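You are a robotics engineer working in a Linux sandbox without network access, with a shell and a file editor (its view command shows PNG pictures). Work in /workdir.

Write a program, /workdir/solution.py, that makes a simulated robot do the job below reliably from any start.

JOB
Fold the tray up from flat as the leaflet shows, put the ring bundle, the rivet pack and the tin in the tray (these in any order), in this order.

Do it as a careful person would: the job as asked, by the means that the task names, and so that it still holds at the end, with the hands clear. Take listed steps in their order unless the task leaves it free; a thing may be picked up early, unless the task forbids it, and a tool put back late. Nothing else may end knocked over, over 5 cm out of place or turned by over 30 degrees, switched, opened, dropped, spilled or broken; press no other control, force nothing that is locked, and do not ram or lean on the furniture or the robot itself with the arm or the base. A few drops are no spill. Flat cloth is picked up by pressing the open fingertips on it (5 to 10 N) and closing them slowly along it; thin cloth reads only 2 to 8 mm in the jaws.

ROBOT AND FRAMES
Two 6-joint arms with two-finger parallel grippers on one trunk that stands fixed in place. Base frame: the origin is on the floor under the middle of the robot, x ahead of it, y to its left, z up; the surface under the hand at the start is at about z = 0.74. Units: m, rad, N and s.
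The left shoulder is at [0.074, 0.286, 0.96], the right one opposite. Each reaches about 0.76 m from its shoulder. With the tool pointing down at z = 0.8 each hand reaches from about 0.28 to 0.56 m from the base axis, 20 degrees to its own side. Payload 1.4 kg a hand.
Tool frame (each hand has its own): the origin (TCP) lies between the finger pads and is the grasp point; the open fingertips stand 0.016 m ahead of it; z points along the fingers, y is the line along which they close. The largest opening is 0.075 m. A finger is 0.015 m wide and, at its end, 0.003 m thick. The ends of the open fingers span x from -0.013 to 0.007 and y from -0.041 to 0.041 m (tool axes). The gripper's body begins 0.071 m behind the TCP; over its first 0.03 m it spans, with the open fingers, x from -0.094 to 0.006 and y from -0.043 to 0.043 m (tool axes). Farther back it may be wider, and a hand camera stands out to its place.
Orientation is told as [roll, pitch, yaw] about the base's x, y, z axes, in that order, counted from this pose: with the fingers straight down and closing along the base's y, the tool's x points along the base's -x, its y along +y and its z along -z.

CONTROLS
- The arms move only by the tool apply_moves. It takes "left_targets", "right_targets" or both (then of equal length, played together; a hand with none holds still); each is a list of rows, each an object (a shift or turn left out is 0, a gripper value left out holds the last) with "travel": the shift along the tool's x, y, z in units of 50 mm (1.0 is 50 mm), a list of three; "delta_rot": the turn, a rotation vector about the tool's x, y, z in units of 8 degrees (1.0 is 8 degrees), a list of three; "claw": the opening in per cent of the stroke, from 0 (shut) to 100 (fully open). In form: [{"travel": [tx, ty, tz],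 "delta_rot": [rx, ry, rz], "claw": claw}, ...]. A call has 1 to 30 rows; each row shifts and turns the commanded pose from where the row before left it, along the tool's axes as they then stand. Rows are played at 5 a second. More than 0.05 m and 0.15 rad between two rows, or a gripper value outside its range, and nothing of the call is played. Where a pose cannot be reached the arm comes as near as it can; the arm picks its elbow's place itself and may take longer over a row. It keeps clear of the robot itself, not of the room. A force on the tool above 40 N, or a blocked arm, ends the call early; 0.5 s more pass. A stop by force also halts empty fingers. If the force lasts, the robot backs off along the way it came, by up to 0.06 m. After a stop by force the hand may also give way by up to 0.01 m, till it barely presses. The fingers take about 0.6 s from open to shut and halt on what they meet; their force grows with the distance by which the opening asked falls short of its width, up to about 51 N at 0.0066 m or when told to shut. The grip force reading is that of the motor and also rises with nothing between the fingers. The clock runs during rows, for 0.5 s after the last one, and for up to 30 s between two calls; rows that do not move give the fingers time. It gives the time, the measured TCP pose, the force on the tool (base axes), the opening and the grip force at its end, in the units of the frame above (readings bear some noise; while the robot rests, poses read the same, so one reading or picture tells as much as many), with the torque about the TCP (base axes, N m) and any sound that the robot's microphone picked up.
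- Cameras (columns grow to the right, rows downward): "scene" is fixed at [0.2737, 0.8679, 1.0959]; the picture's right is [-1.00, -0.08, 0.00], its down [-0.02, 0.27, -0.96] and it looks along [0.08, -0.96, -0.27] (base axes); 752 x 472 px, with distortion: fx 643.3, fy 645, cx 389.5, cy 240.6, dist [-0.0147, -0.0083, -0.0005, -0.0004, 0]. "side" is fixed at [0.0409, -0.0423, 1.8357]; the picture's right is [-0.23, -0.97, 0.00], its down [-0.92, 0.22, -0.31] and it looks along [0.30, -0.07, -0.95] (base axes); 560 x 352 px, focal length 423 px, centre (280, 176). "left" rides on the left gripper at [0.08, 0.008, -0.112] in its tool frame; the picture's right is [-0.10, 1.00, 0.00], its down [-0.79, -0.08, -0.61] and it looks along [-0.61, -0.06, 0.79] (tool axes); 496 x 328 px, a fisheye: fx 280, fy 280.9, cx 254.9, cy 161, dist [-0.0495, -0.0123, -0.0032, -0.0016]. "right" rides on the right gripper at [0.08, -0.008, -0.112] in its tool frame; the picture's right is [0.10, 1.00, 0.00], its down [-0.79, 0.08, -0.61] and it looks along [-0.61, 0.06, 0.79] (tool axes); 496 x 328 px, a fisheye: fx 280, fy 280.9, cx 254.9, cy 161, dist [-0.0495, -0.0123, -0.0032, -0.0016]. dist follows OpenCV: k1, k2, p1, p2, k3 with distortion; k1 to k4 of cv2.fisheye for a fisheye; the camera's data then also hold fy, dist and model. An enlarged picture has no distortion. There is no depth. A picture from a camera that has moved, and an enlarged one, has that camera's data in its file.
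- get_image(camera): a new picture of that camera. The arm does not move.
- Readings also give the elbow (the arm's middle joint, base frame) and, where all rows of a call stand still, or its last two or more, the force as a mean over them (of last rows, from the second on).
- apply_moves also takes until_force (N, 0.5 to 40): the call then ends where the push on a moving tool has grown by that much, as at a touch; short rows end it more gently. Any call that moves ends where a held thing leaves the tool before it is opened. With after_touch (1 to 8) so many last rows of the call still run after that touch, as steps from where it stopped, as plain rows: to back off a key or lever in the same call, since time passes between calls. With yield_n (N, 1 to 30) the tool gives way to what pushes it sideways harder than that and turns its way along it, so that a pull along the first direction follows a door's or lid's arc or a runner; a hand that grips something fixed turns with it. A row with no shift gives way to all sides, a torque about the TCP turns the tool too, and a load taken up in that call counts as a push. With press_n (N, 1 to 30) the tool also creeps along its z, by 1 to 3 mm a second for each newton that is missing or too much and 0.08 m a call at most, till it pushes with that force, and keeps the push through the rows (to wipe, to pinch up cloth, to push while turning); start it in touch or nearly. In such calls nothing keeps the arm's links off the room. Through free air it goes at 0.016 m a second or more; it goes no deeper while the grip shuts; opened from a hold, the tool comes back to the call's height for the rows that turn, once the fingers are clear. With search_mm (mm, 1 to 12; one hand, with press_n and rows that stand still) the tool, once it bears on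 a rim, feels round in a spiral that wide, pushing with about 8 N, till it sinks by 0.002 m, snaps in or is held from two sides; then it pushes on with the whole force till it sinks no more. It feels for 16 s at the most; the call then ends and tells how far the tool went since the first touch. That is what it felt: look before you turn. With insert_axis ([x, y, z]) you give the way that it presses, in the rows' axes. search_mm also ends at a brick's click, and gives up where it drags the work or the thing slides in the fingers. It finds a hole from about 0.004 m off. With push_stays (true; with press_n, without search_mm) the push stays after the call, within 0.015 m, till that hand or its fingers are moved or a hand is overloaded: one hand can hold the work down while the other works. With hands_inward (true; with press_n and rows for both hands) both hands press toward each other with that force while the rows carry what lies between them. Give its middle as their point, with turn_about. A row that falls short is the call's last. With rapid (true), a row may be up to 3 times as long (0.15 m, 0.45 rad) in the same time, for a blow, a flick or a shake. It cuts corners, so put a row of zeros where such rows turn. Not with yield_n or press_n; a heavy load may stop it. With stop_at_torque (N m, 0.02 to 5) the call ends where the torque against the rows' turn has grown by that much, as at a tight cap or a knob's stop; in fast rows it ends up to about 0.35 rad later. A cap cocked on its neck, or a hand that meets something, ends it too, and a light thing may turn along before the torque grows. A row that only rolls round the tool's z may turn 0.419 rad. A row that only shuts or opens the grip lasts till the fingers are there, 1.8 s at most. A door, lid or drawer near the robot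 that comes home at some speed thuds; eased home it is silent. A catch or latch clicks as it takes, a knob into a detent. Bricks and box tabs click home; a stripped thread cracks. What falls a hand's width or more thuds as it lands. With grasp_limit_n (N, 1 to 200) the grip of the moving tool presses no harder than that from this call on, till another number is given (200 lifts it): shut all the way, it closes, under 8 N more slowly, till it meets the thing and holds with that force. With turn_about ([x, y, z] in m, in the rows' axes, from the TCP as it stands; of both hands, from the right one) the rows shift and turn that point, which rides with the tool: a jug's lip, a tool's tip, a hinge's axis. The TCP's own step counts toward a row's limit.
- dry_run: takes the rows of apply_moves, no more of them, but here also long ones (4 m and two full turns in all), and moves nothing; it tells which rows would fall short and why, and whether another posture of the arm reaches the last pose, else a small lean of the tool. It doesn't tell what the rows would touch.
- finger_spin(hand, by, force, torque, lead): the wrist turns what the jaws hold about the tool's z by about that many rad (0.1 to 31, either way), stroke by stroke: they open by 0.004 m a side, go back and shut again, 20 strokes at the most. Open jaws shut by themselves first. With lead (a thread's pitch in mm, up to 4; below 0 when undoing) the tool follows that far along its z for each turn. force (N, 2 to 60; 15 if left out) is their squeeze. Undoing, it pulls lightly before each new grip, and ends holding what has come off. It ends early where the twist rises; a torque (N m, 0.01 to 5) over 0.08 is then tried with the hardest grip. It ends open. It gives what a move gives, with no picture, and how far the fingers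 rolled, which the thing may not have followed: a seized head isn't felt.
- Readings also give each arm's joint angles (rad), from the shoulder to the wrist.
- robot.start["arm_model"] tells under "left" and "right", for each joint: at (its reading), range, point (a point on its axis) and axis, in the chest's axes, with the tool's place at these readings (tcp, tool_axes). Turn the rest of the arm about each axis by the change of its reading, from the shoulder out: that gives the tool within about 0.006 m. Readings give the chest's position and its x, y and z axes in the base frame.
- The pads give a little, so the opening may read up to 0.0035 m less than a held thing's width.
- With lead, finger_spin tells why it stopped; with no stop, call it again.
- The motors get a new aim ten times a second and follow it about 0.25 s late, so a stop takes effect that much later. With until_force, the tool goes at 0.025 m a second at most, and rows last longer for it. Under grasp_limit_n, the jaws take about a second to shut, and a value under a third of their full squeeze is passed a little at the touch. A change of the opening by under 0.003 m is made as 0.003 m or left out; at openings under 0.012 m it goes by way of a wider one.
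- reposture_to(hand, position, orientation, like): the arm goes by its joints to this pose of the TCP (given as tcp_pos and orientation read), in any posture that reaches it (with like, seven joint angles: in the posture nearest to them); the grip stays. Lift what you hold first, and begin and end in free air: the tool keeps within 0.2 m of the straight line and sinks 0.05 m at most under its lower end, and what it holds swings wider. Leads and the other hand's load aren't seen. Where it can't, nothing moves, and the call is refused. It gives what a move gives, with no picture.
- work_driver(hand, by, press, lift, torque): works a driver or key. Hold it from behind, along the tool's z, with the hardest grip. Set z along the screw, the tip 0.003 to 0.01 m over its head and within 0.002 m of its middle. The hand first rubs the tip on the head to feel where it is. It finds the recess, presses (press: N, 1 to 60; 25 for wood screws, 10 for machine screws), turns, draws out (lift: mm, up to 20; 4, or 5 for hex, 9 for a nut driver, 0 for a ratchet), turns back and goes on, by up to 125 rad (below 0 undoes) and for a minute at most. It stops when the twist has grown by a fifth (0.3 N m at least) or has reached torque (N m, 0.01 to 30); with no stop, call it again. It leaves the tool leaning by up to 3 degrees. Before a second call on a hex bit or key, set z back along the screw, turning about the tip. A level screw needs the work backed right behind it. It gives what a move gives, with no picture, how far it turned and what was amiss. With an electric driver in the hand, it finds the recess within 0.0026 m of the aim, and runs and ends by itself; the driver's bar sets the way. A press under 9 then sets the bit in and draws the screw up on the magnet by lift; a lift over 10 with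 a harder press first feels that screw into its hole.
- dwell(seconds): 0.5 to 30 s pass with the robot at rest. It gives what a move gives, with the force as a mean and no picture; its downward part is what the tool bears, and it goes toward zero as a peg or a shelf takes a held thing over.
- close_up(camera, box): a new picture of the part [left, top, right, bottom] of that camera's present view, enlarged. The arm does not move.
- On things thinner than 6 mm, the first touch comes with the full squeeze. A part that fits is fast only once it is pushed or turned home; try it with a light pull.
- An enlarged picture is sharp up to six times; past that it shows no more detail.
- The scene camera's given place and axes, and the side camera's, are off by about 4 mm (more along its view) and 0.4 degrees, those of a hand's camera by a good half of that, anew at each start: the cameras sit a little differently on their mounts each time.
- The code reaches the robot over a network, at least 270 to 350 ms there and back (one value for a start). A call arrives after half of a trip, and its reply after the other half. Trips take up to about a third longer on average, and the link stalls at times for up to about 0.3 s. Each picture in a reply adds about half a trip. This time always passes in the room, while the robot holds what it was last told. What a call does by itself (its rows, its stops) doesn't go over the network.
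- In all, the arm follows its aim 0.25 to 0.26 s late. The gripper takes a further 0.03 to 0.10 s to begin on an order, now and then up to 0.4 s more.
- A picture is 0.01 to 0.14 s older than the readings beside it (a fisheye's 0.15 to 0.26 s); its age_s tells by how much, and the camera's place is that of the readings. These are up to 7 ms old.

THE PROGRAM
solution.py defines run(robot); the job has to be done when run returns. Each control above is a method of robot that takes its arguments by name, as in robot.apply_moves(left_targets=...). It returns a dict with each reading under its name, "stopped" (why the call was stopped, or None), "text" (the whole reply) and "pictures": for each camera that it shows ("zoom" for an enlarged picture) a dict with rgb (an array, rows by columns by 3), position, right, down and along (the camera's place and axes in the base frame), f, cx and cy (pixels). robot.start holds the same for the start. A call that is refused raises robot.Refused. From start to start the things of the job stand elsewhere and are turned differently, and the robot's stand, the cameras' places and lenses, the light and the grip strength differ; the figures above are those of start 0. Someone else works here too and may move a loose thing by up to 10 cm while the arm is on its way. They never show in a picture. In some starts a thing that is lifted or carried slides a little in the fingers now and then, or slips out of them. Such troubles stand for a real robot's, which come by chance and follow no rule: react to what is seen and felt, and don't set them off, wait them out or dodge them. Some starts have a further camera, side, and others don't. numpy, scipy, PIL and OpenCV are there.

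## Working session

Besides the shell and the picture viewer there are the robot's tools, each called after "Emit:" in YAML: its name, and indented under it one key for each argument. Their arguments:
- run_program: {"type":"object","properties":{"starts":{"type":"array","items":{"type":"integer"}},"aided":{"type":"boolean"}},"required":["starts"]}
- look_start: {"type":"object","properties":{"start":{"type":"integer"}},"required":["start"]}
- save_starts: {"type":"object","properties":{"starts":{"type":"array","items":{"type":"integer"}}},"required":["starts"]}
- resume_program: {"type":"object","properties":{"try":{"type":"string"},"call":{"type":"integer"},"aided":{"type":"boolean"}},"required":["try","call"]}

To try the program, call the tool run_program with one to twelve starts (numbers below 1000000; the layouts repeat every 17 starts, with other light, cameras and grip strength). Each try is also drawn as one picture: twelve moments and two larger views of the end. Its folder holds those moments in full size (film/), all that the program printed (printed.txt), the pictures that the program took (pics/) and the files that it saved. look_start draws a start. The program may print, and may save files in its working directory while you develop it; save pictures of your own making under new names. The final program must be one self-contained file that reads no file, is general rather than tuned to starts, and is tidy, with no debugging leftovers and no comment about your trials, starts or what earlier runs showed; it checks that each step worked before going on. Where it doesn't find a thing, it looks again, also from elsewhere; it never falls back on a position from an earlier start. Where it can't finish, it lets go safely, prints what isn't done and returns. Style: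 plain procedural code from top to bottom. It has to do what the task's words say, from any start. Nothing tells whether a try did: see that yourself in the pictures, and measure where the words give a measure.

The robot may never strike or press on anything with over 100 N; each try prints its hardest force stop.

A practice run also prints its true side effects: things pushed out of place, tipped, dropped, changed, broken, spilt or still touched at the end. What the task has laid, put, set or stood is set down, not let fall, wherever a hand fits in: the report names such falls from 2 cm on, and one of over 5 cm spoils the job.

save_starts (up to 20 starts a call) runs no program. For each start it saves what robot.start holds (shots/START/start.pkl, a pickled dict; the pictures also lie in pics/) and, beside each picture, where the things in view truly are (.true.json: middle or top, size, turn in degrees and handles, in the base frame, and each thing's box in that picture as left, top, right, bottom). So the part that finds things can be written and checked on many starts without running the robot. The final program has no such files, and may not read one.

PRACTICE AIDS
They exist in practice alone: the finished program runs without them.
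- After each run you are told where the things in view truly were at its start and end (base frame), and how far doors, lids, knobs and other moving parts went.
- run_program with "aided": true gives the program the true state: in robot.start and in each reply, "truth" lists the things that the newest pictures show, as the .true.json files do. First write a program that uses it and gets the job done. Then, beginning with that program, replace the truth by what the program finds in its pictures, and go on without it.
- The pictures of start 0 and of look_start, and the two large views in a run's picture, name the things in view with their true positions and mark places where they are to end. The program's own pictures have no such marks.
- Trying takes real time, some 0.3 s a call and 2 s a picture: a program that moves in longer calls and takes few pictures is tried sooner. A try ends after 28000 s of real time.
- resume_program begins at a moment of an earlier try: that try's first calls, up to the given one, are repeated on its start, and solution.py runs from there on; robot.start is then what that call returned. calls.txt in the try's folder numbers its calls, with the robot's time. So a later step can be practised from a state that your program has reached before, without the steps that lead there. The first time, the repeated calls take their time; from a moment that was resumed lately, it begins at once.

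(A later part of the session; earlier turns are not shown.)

```bash
cd /workdir; ls; cat src/d_fold.py
```

```text
__pycache__
an1.py
an2.py
build.sh
calfit.py
col.py
col2.py
col3.py
core.py
dev.py
devcfg.py
devcfg_stage1.py
devtail.py
exp.py
f0.txt
f1.txt
f12.txt
f2.txt
fake.py
ident.py
last.sh
lastpics.sh
lay.py
lib.py
main.py
main_055.py
mk.sh
mont.py
o1.txt
o2.txt
pics
probe.py
replay.py
runs
shots
solution.py
src
start0
steps.py
steps_029.py
steps_049.py
steps_t.py
sub.py
survey.py
t1.py
t10.py
t11.py
t12.py
t13.py
t2.py
t3.py
t4.py
t5.py
t6.py
t7.py
t8.py
t9.py
top.py

# ---------------------------------------------------------------- bringing the blank to the folding place

PRESS_POINTS = np.array([(x, y, 0.002) for x in (-0.095, -0.045, 0, 0.045, 0.095) for y in (-0.125, -0.08, 0, 0.08, 0.125)]
                        + [(x, y, 0.002) for x in (-0.04, 0, 0.04) for y in (-0.18, 0.18)])


def at_home(slack=1):
    off = (tray_place() - [S.home, 0, 0]) / slack
    return -0.008 < off[0] < 0.012 and abs(off[1]) < 0.015 and abs(off[2]) < 4


def drag_blank():
    """Press on the blank with both hands and slide it toward the folding place, as far as one hold allows."""
    way = [S.home, 0, 0] - tray_place()
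    for share in np.array([1, 0.6, 0.3]) / max(1, abs(way[2]) / 40, np.linalg.norm(way[:2]) / 0.2):
        tracks = np.stack([laid(PRESS_POINTS, *(tray_place() + way * share * t)) - (TABLE + 0.001) * Z
                           for t in np.linspace(0, 1, 9)], 1)
        usable = [{i: axes for axes in (across(hand, 12), downward(0, 15, -8 * SIDE[hand])) for i, track in enumerate(tracks)
                   if all(reaches(hand, tip + up * Z, axes, 0.04) for tip in track[::4] for up in (0, 0.06))} for hand in HANDS]
        pairs = [(a, b) for a, b in product(*usable) if (tracks[a, :, 1] - tracks[b, :, 1]).min() > 0.18]
        if pairs:
            break
    else:
        raise Snag('the blank is out of reach')
    pair = min(pairs, key=lambda pair: np.linalg.norm(PRESS_POINTS[list(pair), :2].sum(0))
               + abs(np.linalg.norm(PRESS_POINTS[pair[0]] - PRESS_POINTS[pair[1]]) - 0.25))
    track = {hand: tracks[i] for hand, i in zip(HANDS, pair)}
    axes = {hand: choices[i] for hand, choices, i in zip(HANDS, usable, pair)}
    pose = lambda hand, tip, **load: aim(hand, tip, axes[hand], frame=WORLD, **load)

    travel({hand: pose(hand, track[hand][0] + 0.08 * Z) for hand in HANDS}, dict.fromkeys(HANDS, 0))
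    move({hand: [pose(hand, track[hand][0] + 0.012 * Z), pose(hand, track[hand][0], press=7)] for hand in HANDS}, step=0.012, still=1)
    slides = {}
    for hand in HANDS:
        touch_off(hand, TIP, 0.004)
        track[hand] = track[hand] + (where(hand, frame=WORLD) - track[hand][0]) * [1, 1, 0]
        steps = np.diff(track[hand], axis=0)
        slides[hand] = [pose(hand, tip, press=7, push=2.2 * step / (np.linalg.norm(step) + 0.0005))
                        for tip, step in zip(track[hand][1:], steps)]
    move(slides, step=0.012, still=1)
    for _ in range(2):
        short = {hand: (track[hand][-1] - where(hand, frame=WORLD)) * [1, 1, 0] for hand in HANDS}
        if max(map(np.linalg.norm, short.values())) > 0.004:
            move({hand: [(S.command[hand][0] + short[hand], S.command[hand][1])] for hand in HANDS}, step=0.012, still=1)
    stands = {hand: where(hand, frame=WORLD) for hand in HANDS}
    move({hand: [pose(hand, tip, press=7), pose(hand, tip + 0.01 * Z), pose(hand, tip + 0.08 * Z)] for hand, tip in stands.items()})


def bring_blank_home():
    """Slide the blank to where both hands can work on it, square to the robot, and measure it closely there."""
    for _ in range(6):
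        measure_blank(WIDE_VIEWS[-1:])
        if at_home():
            measure_blank(CLOSE_VIEWS, S.home)
            if at_home(1.7):
                return True
        drag_blank()
    return False


# ---------------------------------------------------------------- the long walls

JAW_MIDDLE = TIP + 0.002 * X


def inner_finger(hand, wall, width):
    """The tip of that finger of a hand held across a long wall which is nearer to the tray's middle."""
    return JAW_MIDDLE - wall * SIDE[hand] * (width / 2 + 0.0015) * Y


def raise_wall(wall):
    """Bend a long wall up past upright.

    One finger presses on the tray's floor while the other bites the wall's edge and is tilted up. A bite on a flat edge
    holds for a few degrees only, so the hands take turns, each getting farther under the wall than the one before.
    """
    first, second = HANDS
    lean = {first: 10, second: 28}
    stance = EDGE + 0.005 - OPEN - 0.0015

    def spot_of(hand, x, z=0.002):
        return np.array([wall * x, SIDE[hand] * 0.082, z])

    def pose(hand, place, tilt=0, width=OPEN, press=0):
        return aim(hand, place, across(hand, lean[hand], wall * tilt), inner_finger(hand, wall, width), press)

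    def standing(hand, z):
        return np.r_[where(hand, inner_finger(hand, wall, opening(hand)))[:2], z]

    def set_down(hand, x, press, tilt=0):
        go(hand, [pose(hand, spot_of(hand, x, 0.01), tilt), pose(hand, spot_of(hand, x), tilt),
                  pose(hand, spot_of(hand, x), tilt, press=press)], step=0.012)

    def check_bite(hand):
        if opening(hand) < 0.036:
            raise Snag('the wall has slipped from the fingers')

    def bite(hand):
        go(hand, [], 0, grasp_limit_n=9, still=4)
        check_bite(hand)

    def tilt_up(hand, tilts, closing):
        place, width = standing(hand, 0.002), opening(hand)
        go(hand, [pose(hand, place, tilt, width - less, 19) for tilt, less in zip(tilts, closing)])
        check_bite(hand)

    def release(hand, tilt, x):
        go(hand, [pose(hand, standing(hand, 0.004), tilt), pose(hand, spot_of(hand, x, 0.008))], OPEN, step=0.02)

    recentre()
    angle = S.tray['wall', wall]
    travel({hand: pose(hand, spot_of(hand, stance, 0.085) + SIDE[hand] * 0.06 * Y, -2) for hand in HANDS}, dict.fromkeys(HANDS, OPEN))
    move({hand: [pose(hand, spot_of(hand, stance, 0.014), -2)] for hand in HANDS}, step=0.015, still=1)
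    if angle < 18:
        middle = spot_of(first, stance + 0.039, 0.001)
        go(first, [aim(first, middle, across(first, lean[first], -2 * wall), JAW_MIDDLE),
                   pose(first, middle - wall * 0.018 * X, -2, 0.033, 18)], step=0.008, still=1)
        bite(first)
        set_down(second, stance, 20, -1)
        touch_off(second, inner_finger(second, wall, OPEN), 0.002)
        tilt_up(first, (0, 2.5), (0, 0))
        bite(second)
        release(first, 2.5, stance)
        tilt_up(second, (3, 6, 9, 12), (0, 0, 0.002, 0.003))
    if angle < 42:
        set_down(first, stance, 19)
        touch_off(first, inner_finger(first, wall, OPEN), 0.002)
        bite(first)
        release(second, 12 if angle < 18 else 0, stance + 0.008)
        tilt_up(first, (5, 10, 15, 20, 25), (0.001, 0.003, 0.005, 0.007, 0.009))
    set_down(second, stance + 0.008, 10)
    go(second, [pose(second, spot_of(second, stance + 0.008), 0, 0.036, 10)], 0.036, grasp_limit_n=25, step=0.01, still=1)
    go(first, [pose(first, standing(first, 0.004), 25 if angle < 42 else 0), pose(first, spot_of(first, stance - 0.005, 0.085)),
               pose(first, spot_of(first, 0, 0.13) + SIDE[first] * 0.11 * Y)], OPEN)

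    foot = spot_of(second, CREASE - 0.004)
    go(second, [pose(second, foot, 0, 0.006, 6)], 0.006, step=0.01, still=2)
    go(second, [pose(second, foot, tilt, 0.006, 6) for tilt in (12, 24, 36)], step=0.015, still=2)
    go(second, [pose(second, foot, tilt, 0.006, 6) for tilt in (24, 12, 0)], step=0.02)
    go(second, [pose(second, foot + [-wall * 0.003, 0, 0.008], 0, 0.04)], 0.04, still=1)
    go(second, [pose(second, foot + 0.085 * Z, 0, 0.04)])
    park()
    look(snap(), {('wall', wall): 62})
    return S.tray['wall', wall] > 48


def set_wall(wall, least, seconds):
    """Crease a raised wall well over and keep it there a while, so that it stays nearly upright by itself."""
    hand = 'right'
    floor = np.array([wall * (CREASE - 0.044), SIDE[hand] * 0.02, 0.002])

    def pose(tilt, width, press=15, push=0, up=0):
        return aim(hand, floor + up * Z, across(hand, 15, wall * tilt), inner_finger(hand, wall, width), press, -wall * push * X)

    recentre()
    travel({hand: pose(0, OPEN, 0, up=0.085)}, {hand: OPEN})
    go(hand, [pose(0, OPEN, 0, up=0.01), pose(0, OPEN, 0), pose(0, OPEN)], step=0.015, grasp_limit_n=200)
    go(hand, [pose(0, width, push=min(i, 2)) for i, width in enumerate(np.linspace(0.07, 0.045, 6))], (OPEN, 0.045), still=1)
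    go(hand, [pose(tilt, 0.045, push=2) for tilt in (10, 20, 30)])
    go(hand, [pose(30, width, push=2) for width in (0.04, 0.035, 0.03, 0.026)], (0.045, 0.026), still=2)
    go(hand, [pose(tilt, 0.026, 19, 2) for tilt in (22, 14)], step=0.015)
    note(S.robot.dwell(seconds=seconds))
    go(hand, [pose(22, 0.029), pose(30, 0.032)] + [pose(30 - 30 * k, 0.032 + 0.043 * k, 12) for k in np.linspace(0.125, 1, 8)],
       (0.03, OPEN))
    go(hand, [pose(0, OPEN, 0), pose(0, OPEN, 0, up=0.085)], step=0.02)
    park([hand])
    look(snap(), {('wall', wall): 82})
    return S.tray['wall', wall] > least


# ---------------------------------------------------------------- holding the tray by a long wall

def held(pitch=0, tilt=-4, press=0, up=0):
    """The holder's command: the wall upright but for a tilt, and the tray pitched up about the holder's end."""
    hand, wall = S.holding
    axis, tipping = SIDE[hand] * END * Y, turn(X, -SIDE[hand] * pitch)
    grip = np.array([wall * (CREASE + 0.001), SIDE[hand] * 0.07, 0.008])
    return aim(hand, axis + tipping @ (grip - axis) + up * Z, tipping @ across(hand, 15, wall * tilt), JAW_MIDDLE, press,
               frame=S.hold_frame)


def let_go():
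    if S.holding:
        hand = S.holding[0]
        go(hand, [held()], 0.05, still=1)
        go(hand, [held(up=0.08)])
        S.holding = None
        return hand
    return None


def hold(hand, wall):
    """Pinch a long wall near one end, slide the tray to the folding place if it is off, and look with the other hand."""
    if S.holding == (hand, wall):
        return
    if let_go() == OTHER[hand]:
        park([OTHER[hand]])
    S.holding, S.hold_frame = (hand, wall), tray_frame()
    travel({hand: held(up=0.08)}, {hand: 0.055 if S.tray['wall', wall] > 73 else OPEN})
    go(hand, [held(up=0.012), held()], step=0.015, still=1)
    go(hand, [], 0, grasp_limit_n=200, still=2)
    if not at_home():
        S.tray.update(x=S.home, y=0, yaw=0)
        S.hold_frame = tray_frame()
        go(hand, [held()], step=0.006, still=1)
    go(hand, [held(press=4)], still=1)
    look(snap([OTHER[hand]]), {('wall', wall): 86})
    if S.tray['wall', wall] < 72:
        raise Snag('the wall is not in the jaws')


def recentre():
    """Bring the tray back to the folding place if it has wandered far."""
    if at_home(2.5):
        return
    wall = max((NEAR, FAR), key=lambda wall: S.tray['wall', wall])
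    if S.tray['wall', wall] < 48:
        bring_blank_home()
    else:
        rest = S.tray['wall', wall]
        hold('right', wall)
        park([let_go()])
        look(snap(), {('wall', wall): rest})


# ---------------------------------------------------------------- the ears and the ends

def turn_ear(end, wall, farthest):
    """Sweep an ear inward with the shut fingers; it springs back about half the way."""
    key = ('ear', wall, end)

    def pose(angle, z=0.024):
        sin, cos = np.sin(np.radians(angle)), np.cos(np.radians(angle))
        return aim(end, [wall * (CREASE + 0.002 - 0.044 * sin), SIDE[end] * (EAR_HINGE + 0.044 * cos), z], across(end, 32))

    hold(OTHER[end], wall)
    start = np.clip(S.tray[key] - 35, -35, 30)
    travel({end: pose(start, 0.09)}, {end: 0})
    go(end, [pose(start)], step=0.02)
    go(end, [pose(angle) for angle in np.linspace(start, farthest, 1 + int((farthest - start) / 12))], step=0.012, still=2)
    go(end, [pose(angle) for angle in np.linspace(farthest, 60, 1 + int((farthest - 60) / 20))] + [pose(55, 0.09)], step=0.02)
    park([end])
    look(snap([end]), {key: 0.54 * farthest})
    return S.tray[key] > 0.35 * farthest


def under_flap(end, y, z, push=0, lean=45, width=0):
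    """Command for the hand at an end, leaning outward, with its outer fingertip at y from the middle and z."""
    return aim(end, [0, SIDE[end] * y, z], along(end, lean), JAW_MIDDLE + SIDE[end] * width / 2 * Y, push=-SIDE[end] * push * Y)


def crease_top(end):
    """Crease an end flap at the top of its wall, while the half-turned near ear keeps the outer wall down."""
    holder = OTHER[end]
    hold(holder, NEAR)
    travel({end: under_flap(end, 0.24, 0.09)}, {end: 0})
    move({holder: [held(6, -3)], end: [under_flap(end, 0.235, 0.04)]}, step=0.015)
    go(end, [under_flap(end, 0.235, 0.012), under_flap(end, 0.19, 0.008)], step=0.02)
    move({holder: [held(0, -3, 6)], end: [under_flap(end, 0.175, 0.025)]}, step=0.01)
    go(end, [under_flap(end, 0.15, 0.04), under_flap(end, 0.125, 0.04), under_flap(end, 0.108, 0.036)], step=0.012, still=1)
    go(end, [under_flap(end, 0.16, 0.05), under_flap(end, 0.21, 0.05), under_flap(end, 0.21, 0.1)], step=0.02)
    park([end])
    look(snap([end]), {('top', end): 64, ('outer', end): 3})
    return S.tray['top', end] > 25


def lift_end(end):
    """Get under an end's outer wall and bend it up against the ears."""
    holder = OTHER[end]
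    before = where(holder)
    travel({end: under_flap(end, 0.21, 0.09)}, {end: 0})
    move({holder: [held(5, 0)], end: [under_flap(end, 0.2, 0.012)]})
    go(end, [under_flap(end, 0.138, 0.008)], step=0.02)
    go(holder, [held(0, 0, 10)], step=0.01)
    go(end, [under_flap(end, *point) for point in ((0.135, 0.022, 1), (0.125, 0.03, 2), (0.112, 0.034, 2.5), (0.103, 0.036, 2.5))],
       step=0.008, still=1)
    go(end, [under_flap(end, 0.19, 0.028)], step=0.02)
    S.tray['y'] += where(holder)[1] - before[1]


def roll_inner_wall(end):
    """With one finger behind the outer wall, roll the inner wall over the ears with the other and pinch the two."""
    width = 0.045
    go(end, [under_flap(end, 0.19, 0.025, 0, 55, width)], width, still=2, grasp_limit_n=200)
    go(end, [under_flap(end, y, z, push, 55, width) for y, z, push in ((0.14, 0.025, 1), (0.12, 0.03, 1.5), (0.102, 0.035, 2.5))],
       step=0.012, still=1)
    for z, lean, narrower in ((0.035, 30, 0.042), (0.035, 5, 0.04), (0.022, 0, 0.031), (0.012, 0, 0.022)):
        go(end, [under_flap(end, 0.102, z, 1.5, lean, narrower)], (width, narrower), step=0.005, still=1)
        width = narrower
    go(end, [under_flap(end, 0.102, 0.004, 1.5, 0)], 0, step=0.005, still=2)


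def seat_tabs(end):
    """Stroke down a pinched end wall till its two tabs click: they sink only under a grip so light that it slides."""
    high, low = (under_flap(end, 0.102, z, 1.5, 0) for z in (0.03, 0.004))
    tight = opening(end)
    for ease in (0.0008, 0, 0.0015, -0.0005, 0.0023):
        go(end, [], tight + 0.005, still=3)
        if S.clicks >= 2:
            return
        go(end, [high], step=0.012)
        go(end, [high, high, low], tight + ease, step=0.005, still=1)
        go(end, [], 0, still=2)


def close_end(end):
    """Stand an end wall up, roll its inner wall in and lock it."""
    hold(OTHER[end], NEAR)
    lift_end(end)
    roll_inner_wall(end)
    seat_tabs(end)
    go(end, [under_flap(end, 0.102, 0.012, 0, 0, 0.005)], 0.04, still=3)
    go(end, [under_flap(end, 0.102, 0.09, 0, 0, 0.005)])
    park([end])
    locked = S.clicks >= 2
    look(snap([end]), {(panel, end): 90 if locked else 60 for panel in END_PANELS})
    return locked and S.tray['outer', end] > 70


# ---------------------------------------------------------------- the job

def persist(what, step, *arguments, tries=3):
    """Do a step till it reports success, drawing the hands back and looking again after a snag."""
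    snagged = False
    for _ in range(tries):
        try:
            if snagged:
                back_off()
                if S.stage == 'folding':
                    park()
                    look(snap(), {key: S.tray[key] for key in FLAT if key[0] != 'inner'})
            snagged = False
            if step(*arguments):
                return
        except (Snag, S.robot.Refused) as snag:
            print(f'Trouble as I {what}: {snag}')
            snagged = True
    raise Snag(f'could not {what}')


def fold_tray():
    S.stage = 'folding'
    for wall in (NEAR, FAR):
        persist('raise a long wall', raise_wall, wall, tries=6)
    persist('set the near wall upright', set_wall, NEAR, 68, 3)
    persist('set the far wall upright', set_wall, FAR, 79, 30, tries=4)
    for end in ('right', 'left'):
        persist('turn an ear in', turn_ear, end, FAR, 165)
        persist('turn an ear in', turn_ear, end, NEAR, 115)
    for end in HANDS:
        persist('crease an end flap', crease_top, end)
        persist('turn an ear in', turn_ear, end, NEAR, 165)
        S.clicks = 0
        persist('close an end', close_end, end, tries=4)
    park([let_go()])
    S.stage = 'folded'


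def run(robot):
    S.__dict__.update(robot=robot, reply=robot.start, chest=np.array(robot.start['chest position']), clicks=0, adrift=set(),
                      arm={hand: np.zeros(len(ARM_SPREAD)) for hand in HANDS}, tip_rise=dict.fromkeys(HANDS, 0.0),
                      casts={hand: [] for hand in HANDS}, rounds=[], tray={**FLAT, 'x': 0, 'y': 0, 'yaw': 0},
                      things=dict.fromkeys(SHAPES), holding=None, stage='flat')
    S.command = {hand: reading(hand) for hand in HANDS}
    try:
        persist('find the blank', survey)
        for name in SHAPES:
            persist(f'set the {name} aside', clear_away, name, tries=5)
        persist('bring the blank to the folding place', bring_blank_home)
        fold_tray()
        # The second round is for a thing that a later look into the tray has missed.
        for name in 2 * list(SHAPES):
            if not in_tray(name):
                persist(f'put the {name} in the tray', put_in, name, tries=6)
    except (Snag, robot.Refused) as snag:
        print(f'Stopped: {snag}.')
    try:
        back_off()
        stand_aside()
    except (Snag, robot.Refused) as snag:
        print(f'The hands could not be drawn right back: {snag}')
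    undone = ['fold the tray'] * (S.stage != 'folded')
    undone += [f'put the {name} in the tray' for name in SHAPES if S.stage != 'folded' or not in_tray(name)]
    print(f'Not done: {"; ".join(undone)}.' if undone else 'The tray is folded and the three things are in it.')
```

```bash
cd /workdir; cat src/a_motion.py
```

```text
"""Fold a roll-end card tray up from its flat blank, then put the ring bundle, the rivet pack and the tin in it.

Lengths are in metres and angles in degrees, but for joint angles. The tray's frame has its origin on the table under
the middle of the tray's floor, x across the long walls, y toward the ends and z up. A long wall is named by the sign
of its x (NEAR or FAR), an end by the hand on its side. All seeing is done with the two hand cameras.
"""
import re
from itertools import product
from types import SimpleNamespace

import cv2
import numpy as np
from scipy.spatial.transform import Rotation

X, Y, Z = np.eye(3)
TABLE = 0.74
WORLD = (TABLE * Z, np.eye(3))
HANDS = ('left', 'right')
SIDE = {'left': 1, 'right': -1}
OTHER = {'left': 'right', 'right': 'left'}
NEAR, FAR = -1, 1

DOWN = np.diag([-1.0, 1.0, -1.0])
TIP = np.array([0, 0, 0.016])
WRIST = np.array([-0.044, 0, -0.166])
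OPEN = 0.075
JOINT_LOW = np.array([-2.583, -1.536, 0.35, -1.536, 0.035, -2.059])
JOINT_HIGH = np.array([3.019, 2.059, 3.054, 1.536, 3.107, 2.059])
JOINT_STIFFNESS = np.array([80.0, 80, 80, 11, 11, 10])
# How far an arm may be off its readings: six joint offsets, five sags under gravity, its camera's shift and turn.
ARM_SPREAD = np.r_[np.radians([3, 3, 3, 3, 3, 3, 0.7, 0.7, 1.5, 1.5, 0.7]), [0.002] * 3, np.radians([0.25] * 3)]
# The corners of a gripper and its camera in the tool frame.
HULL = np.array([(x, y, z) for x in (-0.087, 0.006) for y in (-0.062, 0.062) for z in (-0.052, -0.07)]
                + [(x, y, z) for x, z in ((-0.007, 0.016), (-0.047, -0.018), (0.007, 0.016), (0.007, -0.018)) for y in (-0.045, 0.045)]
                + [(0.1, y, z) for y in (-0.016, 0.016) for z in (-0.1, -0.124)])

S = SimpleNamespace()


class Snag(Exception):
    """A step went wrong and may be tried again."""


# ---------------------------------------------------------------- arm geometry

def turn(axis, degrees):
    return Rotation.from_rotvec(axis * np.radians(degrees)).as_matrix()


def twist(a, b):
    """Rotation vector from axes a to axes b, in a."""
    return Rotation.from_matrix(a.T @ b).as_rotvec()


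def between(a, b, share):
    return a[0] + (b[0] - a[0]) * share, a[1] @ Rotation.from_rotvec(twist(a[1], b[1]) * share).as_matrix()


def downward(yaw=0, lean=0, side=0):
    """Tool axes: fingers down, leaning toward the camera by lean and along the jaws by side, then turned by yaw."""
    return turn(Z, yaw) @ turn(X, side) @ turn(Y, -lean) @ DOWN


def across(hand, lean=0, tilt=0):
    """Jaws across the long walls, the hand leaning toward its own end and tilted toward -x."""
    return turn(Y, -tilt) @ downward(-90 * SIDE[hand], lean)


def along(hand, lean=0):
    """Jaws across the end walls, the hand leaning toward its own end."""
    return downward(side=-SIDE[hand] * lean)


def arm_base(hand):
    return S.chest + [0.06, 0.3 * SIDE[hand], 0]


def joints_for(hand, pose):
    position, axes = pose
    mirror = -SIDE[hand]
    wrist = position + axes @ WRIST - arm_base(hand)
    azimuth = np.arctan2(wrist[1], wrist[0])
    outward, sideways = np.array([[np.cos(azimuth), np.sin(azimuth), 0], [-np.sin(azimuth), np.cos(azimuth), 0]])
    swing = np.arcsin(np.clip(axes[:, 2] @ sideways, -1, 1))
    pitch = np.arctan2(axes[:, 2] @ outward, axes[2, 2]) % (2 * np.pi)
    r, z = wrist @ outward - 0.02 - 0.074 * np.sin(pitch), wrist[2] - 0.074 * np.cos(pitch)
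    bend = np.arccos(np.clip((r * r + z * z - 0.264 ** 2 - 0.2522 ** 2) / (2 * 0.264 * 0.2522), -1, 1))
    shoulder = np.arctan2(r, z) - np.arctan2(0.2522 * np.sin(bend), 0.264 + 0.2522 * np.cos(bend))
    unrolled = (np.cos(pitch) * outward - np.sin(pitch) * Z) @ axes
    roll = np.arctan2(-unrolled[1], unrolled[0])
    return np.array([azimuth * mirror, shoulder, bend + 0.24, pitch - shoulder - bend - 0.24,
                     np.pi / 2 - swing * mirror, roll * mirror])


def pose_for(hand, q):
    mirror = -SIDE[hand]
    azimuth, pitch, swing, roll = q[0] * mirror, q[1] + q[2] + q[3], (np.pi / 2 - q[4]) * mirror, q[5] * mirror
    outward, sideways = np.array([[np.cos(azimuth), np.sin(azimuth), 0], [-np.sin(azimuth), np.cos(azimuth), 0]])
    slopes = np.array([q[1], q[1] + q[2] - 0.24, pitch, pitch + np.pi / 2])
    upper, fore, link, x = np.outer(np.sin(slopes), outward) + np.outer(np.cos(slopes), Z)
    y, z = np.cos(swing) * sideways - np.sin(swing) * link, np.cos(swing) * link + np.sin(swing) * sideways
    axes = np.array([np.cos(roll) * x + np.sin(roll) * y, np.cos(roll) * y - np.sin(roll) * x, z]).T
    return arm_base(hand) + 0.02 * outward + 0.264 * upper + 0.2522 * fore + 0.074 * link - axes @ WRIST, axes


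def within_limits(hand, pose):
    return pose_for(hand, np.clip(joints_for(hand, pose), JOINT_LOW, JOINT_HIGH))


def joint_errors(q, arm):
    """True less read joint angles: an offset each, and a sag that grows with gravity's lever on the joint."""
    pitch = q[1] + q[2] + q[3]
    wrist = np.sin(pitch) * (0.55 + 0.45 * np.sin(q[4]))
    elbow = 0.25 * wrist + np.sin(q[1] + q[2] - 0.24)
    roll = np.sin(pitch) * np.sin(q[5]) + np.cos(pitch) * np.cos(q[4]) * np.cos(q[5])
    return arm[:6] + np.r_[0, arm[6:11] * [0.6 * elbow + np.sin(q[1]), elbow, wrist, np.cos(pitch) * np.cos(q[4]), roll]]


def body_gap(hand, pose):
    """How far a hand keeps from the platform that the arms stand on and from its own arm's foot."""
    points = pose[0] + HULL @ pose[1].T
    beyond = np.abs(points - S.chest - [0, 0, -0.1415]) - [0.165, 0.436, 0.0435]
    platform = np.linalg.norm(np.maximum(beyond, 0), axis=1) + np.minimum(beyond.max(1), 0)
    return min(platform.min(), np.linalg.norm((points - arm_base(hand))[:, :2], axis=1).min() - 0.08)


def reading(hand):
    axes = Rotation.from_euler('xyz', S.reply[hand + '_orientation']).as_matrix() @ DOWN
    return np.array(S.reply[hand + '_tcp_pos']), axes


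def opening(hand):
    return S.reply[hand + '_grip_width']


def true_pose(hand):
    q = joints_for(hand, reading(hand))
    position, axes = pose_for(hand, q + joint_errors(q, S.arm[hand]))
    return position + S.tip_rise[hand] * Z, axes


def tray_frame():
    return np.array([S.tray['x'], S.tray['y'], TABLE]), turn(Z, S.tray['yaw'])


def where(hand, point=TIP, frame=None):
    """Where a point of the tool is, in the tray's frame unless another is given."""
    origin, frame_axes = frame or tray_frame()
    position, axes = true_pose(hand)
    return (position + axes @ point - origin) @ frame_axes


def aim_joints(hand, place, axes, point=TIP, frame=None):
    origin, frame_axes = frame or tray_frame()
    axes = frame_axes @ axes
    q = joints_for(hand, (origin + frame_axes @ place - axes @ point - S.tip_rise[hand] * Z, axes))
    return q - joint_errors(q, S.arm[hand])


def reaches(hand, place, axes, margin=0.01):
    """Whether the fingertips can be at this place over the table, so far clear of the robot's body."""
    q = aim_joints(hand, place, axes, TIP, WORLD)
    return min((q - JOINT_LOW).min(), (JOINT_HIGH - q).min()) > 0.07 and body_gap(hand, pose_for(hand, q)) > margin


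def aim(hand, place, axes, point=TIP, press=0, push=0, frame=None):
    """The command that brings a point of the tool to a place and makes the soft joints press down and push there."""
    q = aim_joints(hand, place, axes, point, frame)
    force = (frame or tray_frame())[1] @ (push - press * Z)
    if force.any():
        work = [(p + a @ point) @ force for p, a in (pose_for(hand, q + 1e-5 * e) for e in np.eye(7, 6))]
        strain = (np.array(work[:6]) - work[6]) / 1e-5 / JOINT_STIFFNESS
        for share in np.linspace(1, 0.4, 13):
            loaded = q + share * strain
            if body_gap(hand, pose_for(hand, loaded)) > 0.005 and min((loaded - JOINT_LOW).min(), (JOINT_HIGH - loaded).min()) > 0.01:
                break
        q = loaded
    return pose_for(hand, q)


# ---------------------------------------------------------------- moving

def note(reply):
    """Keep a reply's readings and count the clicks heard."""
    S.reply = {**S.reply, **reply}
    S.clicks += str(reply.get('heard')).count('click')
    return reply


def play(paths, jaws, **options):
    """Play equally long lists of poses and openings. Returns how many of them were played and why no more."""
    count = len(next(iter(paths.values())))
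    for first in range(0, count, 30):
        targets = {}
        for hand, path in paths.items():
            rows = targets[hand + '_targets'] = []
            for index, pose in enumerate(path[first:first + 30], first):
                position, axes = S.command[hand]
                rows.append({'travel': ((pose[0] - position) @ axes / 0.05).tolist(),
                             'delta_rot': (np.degrees(twist(axes, pose[1])) / 8).tolist()})
                if hand in jaws:
                    rows[-1]['claw'] = float(np.clip(jaws[hand][index] / OPEN * 100, 0, 100))
                S.command[hand] = pose
        reply = note(S.robot.apply_moves(**targets, **options))
        trouble = reply['stopped'] or ''.join(re.findall('.*out of reach.*', reply['text']))
        if trouble:
            for hand in HANDS if 'blocked' in trouble else paths:
                S.command[hand] = reading(hand)
                S.adrift.add(hand)
            row = re.search(r'row (\d+)', trouble)
            return first + (int(row[1]) if row else 1), trouble
    return count, ''


def rows_between(starts, ends, step):
    need = max(max(np.linalg.norm(ends[hand][0] - starts[hand][0]) / step,
                   np.linalg.norm(twist(starts[hand][1], ends[hand][1])) / min(0.12, 6 * step)) for hand in ends)
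    count = max(int(np.ceil(need - 1e-6)), 1)
    return {hand: [between(starts[hand], ends[hand], (i + 1) / count) for i in range(count)] for hand in ends}


def move(goals, jaws=None, step=0.03, still=0, carrying=False, **options):
    """Move hands in straight lines through their lists of commands. An opening may be a pair, from and to."""
    paths, last = {hand: [] for hand in goals}, S.command
    for index in range(max(map(len, goals.values()))):
        ends = {hand: goal[min(index, len(goal) - 1)] for hand, goal in goals.items()}
        for hand, rows in rows_between(last, ends, step).items():
            paths[hand] += rows
        last = ends
    moving = len(next(iter(paths.values())))
    paths = {hand: path + [last[hand]] * still for hand, path in paths.items()}
    jaws = {hand: np.interp(range(moving + still), [0, max(moving, 1)], np.broadcast_to(width, 2))
            for hand, width in (jaws or {}).items()}
    for _ in range(3):
        played, trouble = play(paths, jaws, **options)
        if not trouble:
            return
        if carrying or not ('left the tool' in trouble or 'blocked' in trouble):
            break
        played = min(played, len(next(iter(paths.values()))) - 1)
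        lead = rows_between(S.command, {hand: path[played] for hand, path in paths.items()}, 0.02)
        paths = {hand: lead[hand] + path[played + 1:] for hand, path in paths.items()}
        jaws = {hand: np.r_[[width[played]] * len(lead[hand]), width[played + 1:]] for hand, width in jaws.items()}
    raise Snag(trouble)


def go(hand, goals, jaws=None, **options):
    move({hand: goals}, None if jaws is None else {hand: jaws}, **options)


def settle(goals):
    """In free air, take up what the hands have fallen short of their commands."""
    for attempt in range(4):
        gaps = {hand: np.linalg.norm(reading(hand)[0] - goal[0]) + 0.15 * np.linalg.norm(twist(reading(hand)[1], goal[1]))
                for hand, goal in goals.items()}
        off = [hand for hand in goals if gaps[hand] > (0.004 if hand in S.adrift else 0.007)]
        S.adrift -= set(goals)
        if not off or attempt and max(gaps.values()) < 0.009:
            return
        S.command.update({hand: reading(hand) for hand in off})
        move({hand: [goals[hand]] for hand in off}, step=0.02, still=1)
    raise Snag('a hand does not get to its place')


def travel(goals, jaws=None):
    """Move hands through free air by their joints, never sagging under the straight line."""
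    paths = {}
    for hand, goal in goals.items():
        start = S.command[hand]
        q_start, q_goal = joints_for(hand, start), joints_for(hand, goal)
        paths[hand] = []
        for share in np.linspace(0, 1, 41):
            position, axes = pose_for(hand, q_start + (q_goal - q_start) * share)
            position[2] = max(position[2], start[0][2] + (goal[0][2] - start[0][2]) * share - 0.01)
            paths[hand].append(within_limits(hand, (position, axes)))
    length = max(sum(max(np.linalg.norm(b[0] - a[0]) / 0.03, np.linalg.norm(twist(a[1], b[1])) / 0.11)
                     for a, b in zip(path, path[1:])) for path in paths.values())
    picks = np.linspace(0, 40, min(int(length) + 2, 41)).round().astype(int)[1:]
    move({hand: [path[i] for i in picks] for hand, path in paths.items()}, jaws, step=0.04, still=1)
    settle(goals)


def park(hands=HANDS):
    """Bring hands over their ends of the folding place, from where their cameras see the tray."""
    travel({hand: aim(hand, [S.home, SIDE[hand] * 0.19, 0.14], across(hand, 5), frame=WORLD) for hand in hands},
           dict.fromkeys(hands, 0))


def stand_aside(hands=HANDS):
    goals = {hand: aim(hand, [0.3, SIDE[hand] * 0.33, 0.18], downward(), frame=WORLD) for hand in hands}
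    if any(np.linalg.norm(goal[0] - S.command[hand][0]) > 0.02 for hand, goal in goals.items()):
        travel(goals)


def back_off():
    """Let go of everything and draw the hands up out of the work."""
    S.holding = None
    for hand in HANDS:
        S.command[hand] = position, axes = reading(hand)
        S.adrift.add(hand)
        low = TABLE + 0.11 - position[2]
        if low > 0:
            width = min(opening(hand) + 0.03, OPEN)
            go(hand, [], width, still=4)
            drawn = position - axes[:, 2] * min(low, 0.06)
            drawn[0] += max(0.012 - body_gap(hand, (drawn, axes)), 0)
            go(hand, [within_limits(hand, (place, axes)) for place in np.linspace(drawn, np.r_[drawn[:2], TABLE + 0.12], 4)],
               width, step=0.015)


def touch_off(hand, point, height):
    """Correct a hand's height from a fingertip that is known to press on something this high."""
    S.tip_rise[hand] += np.clip(0.6 * (height - where(hand, point)[2]), -0.004, 0.004)
```

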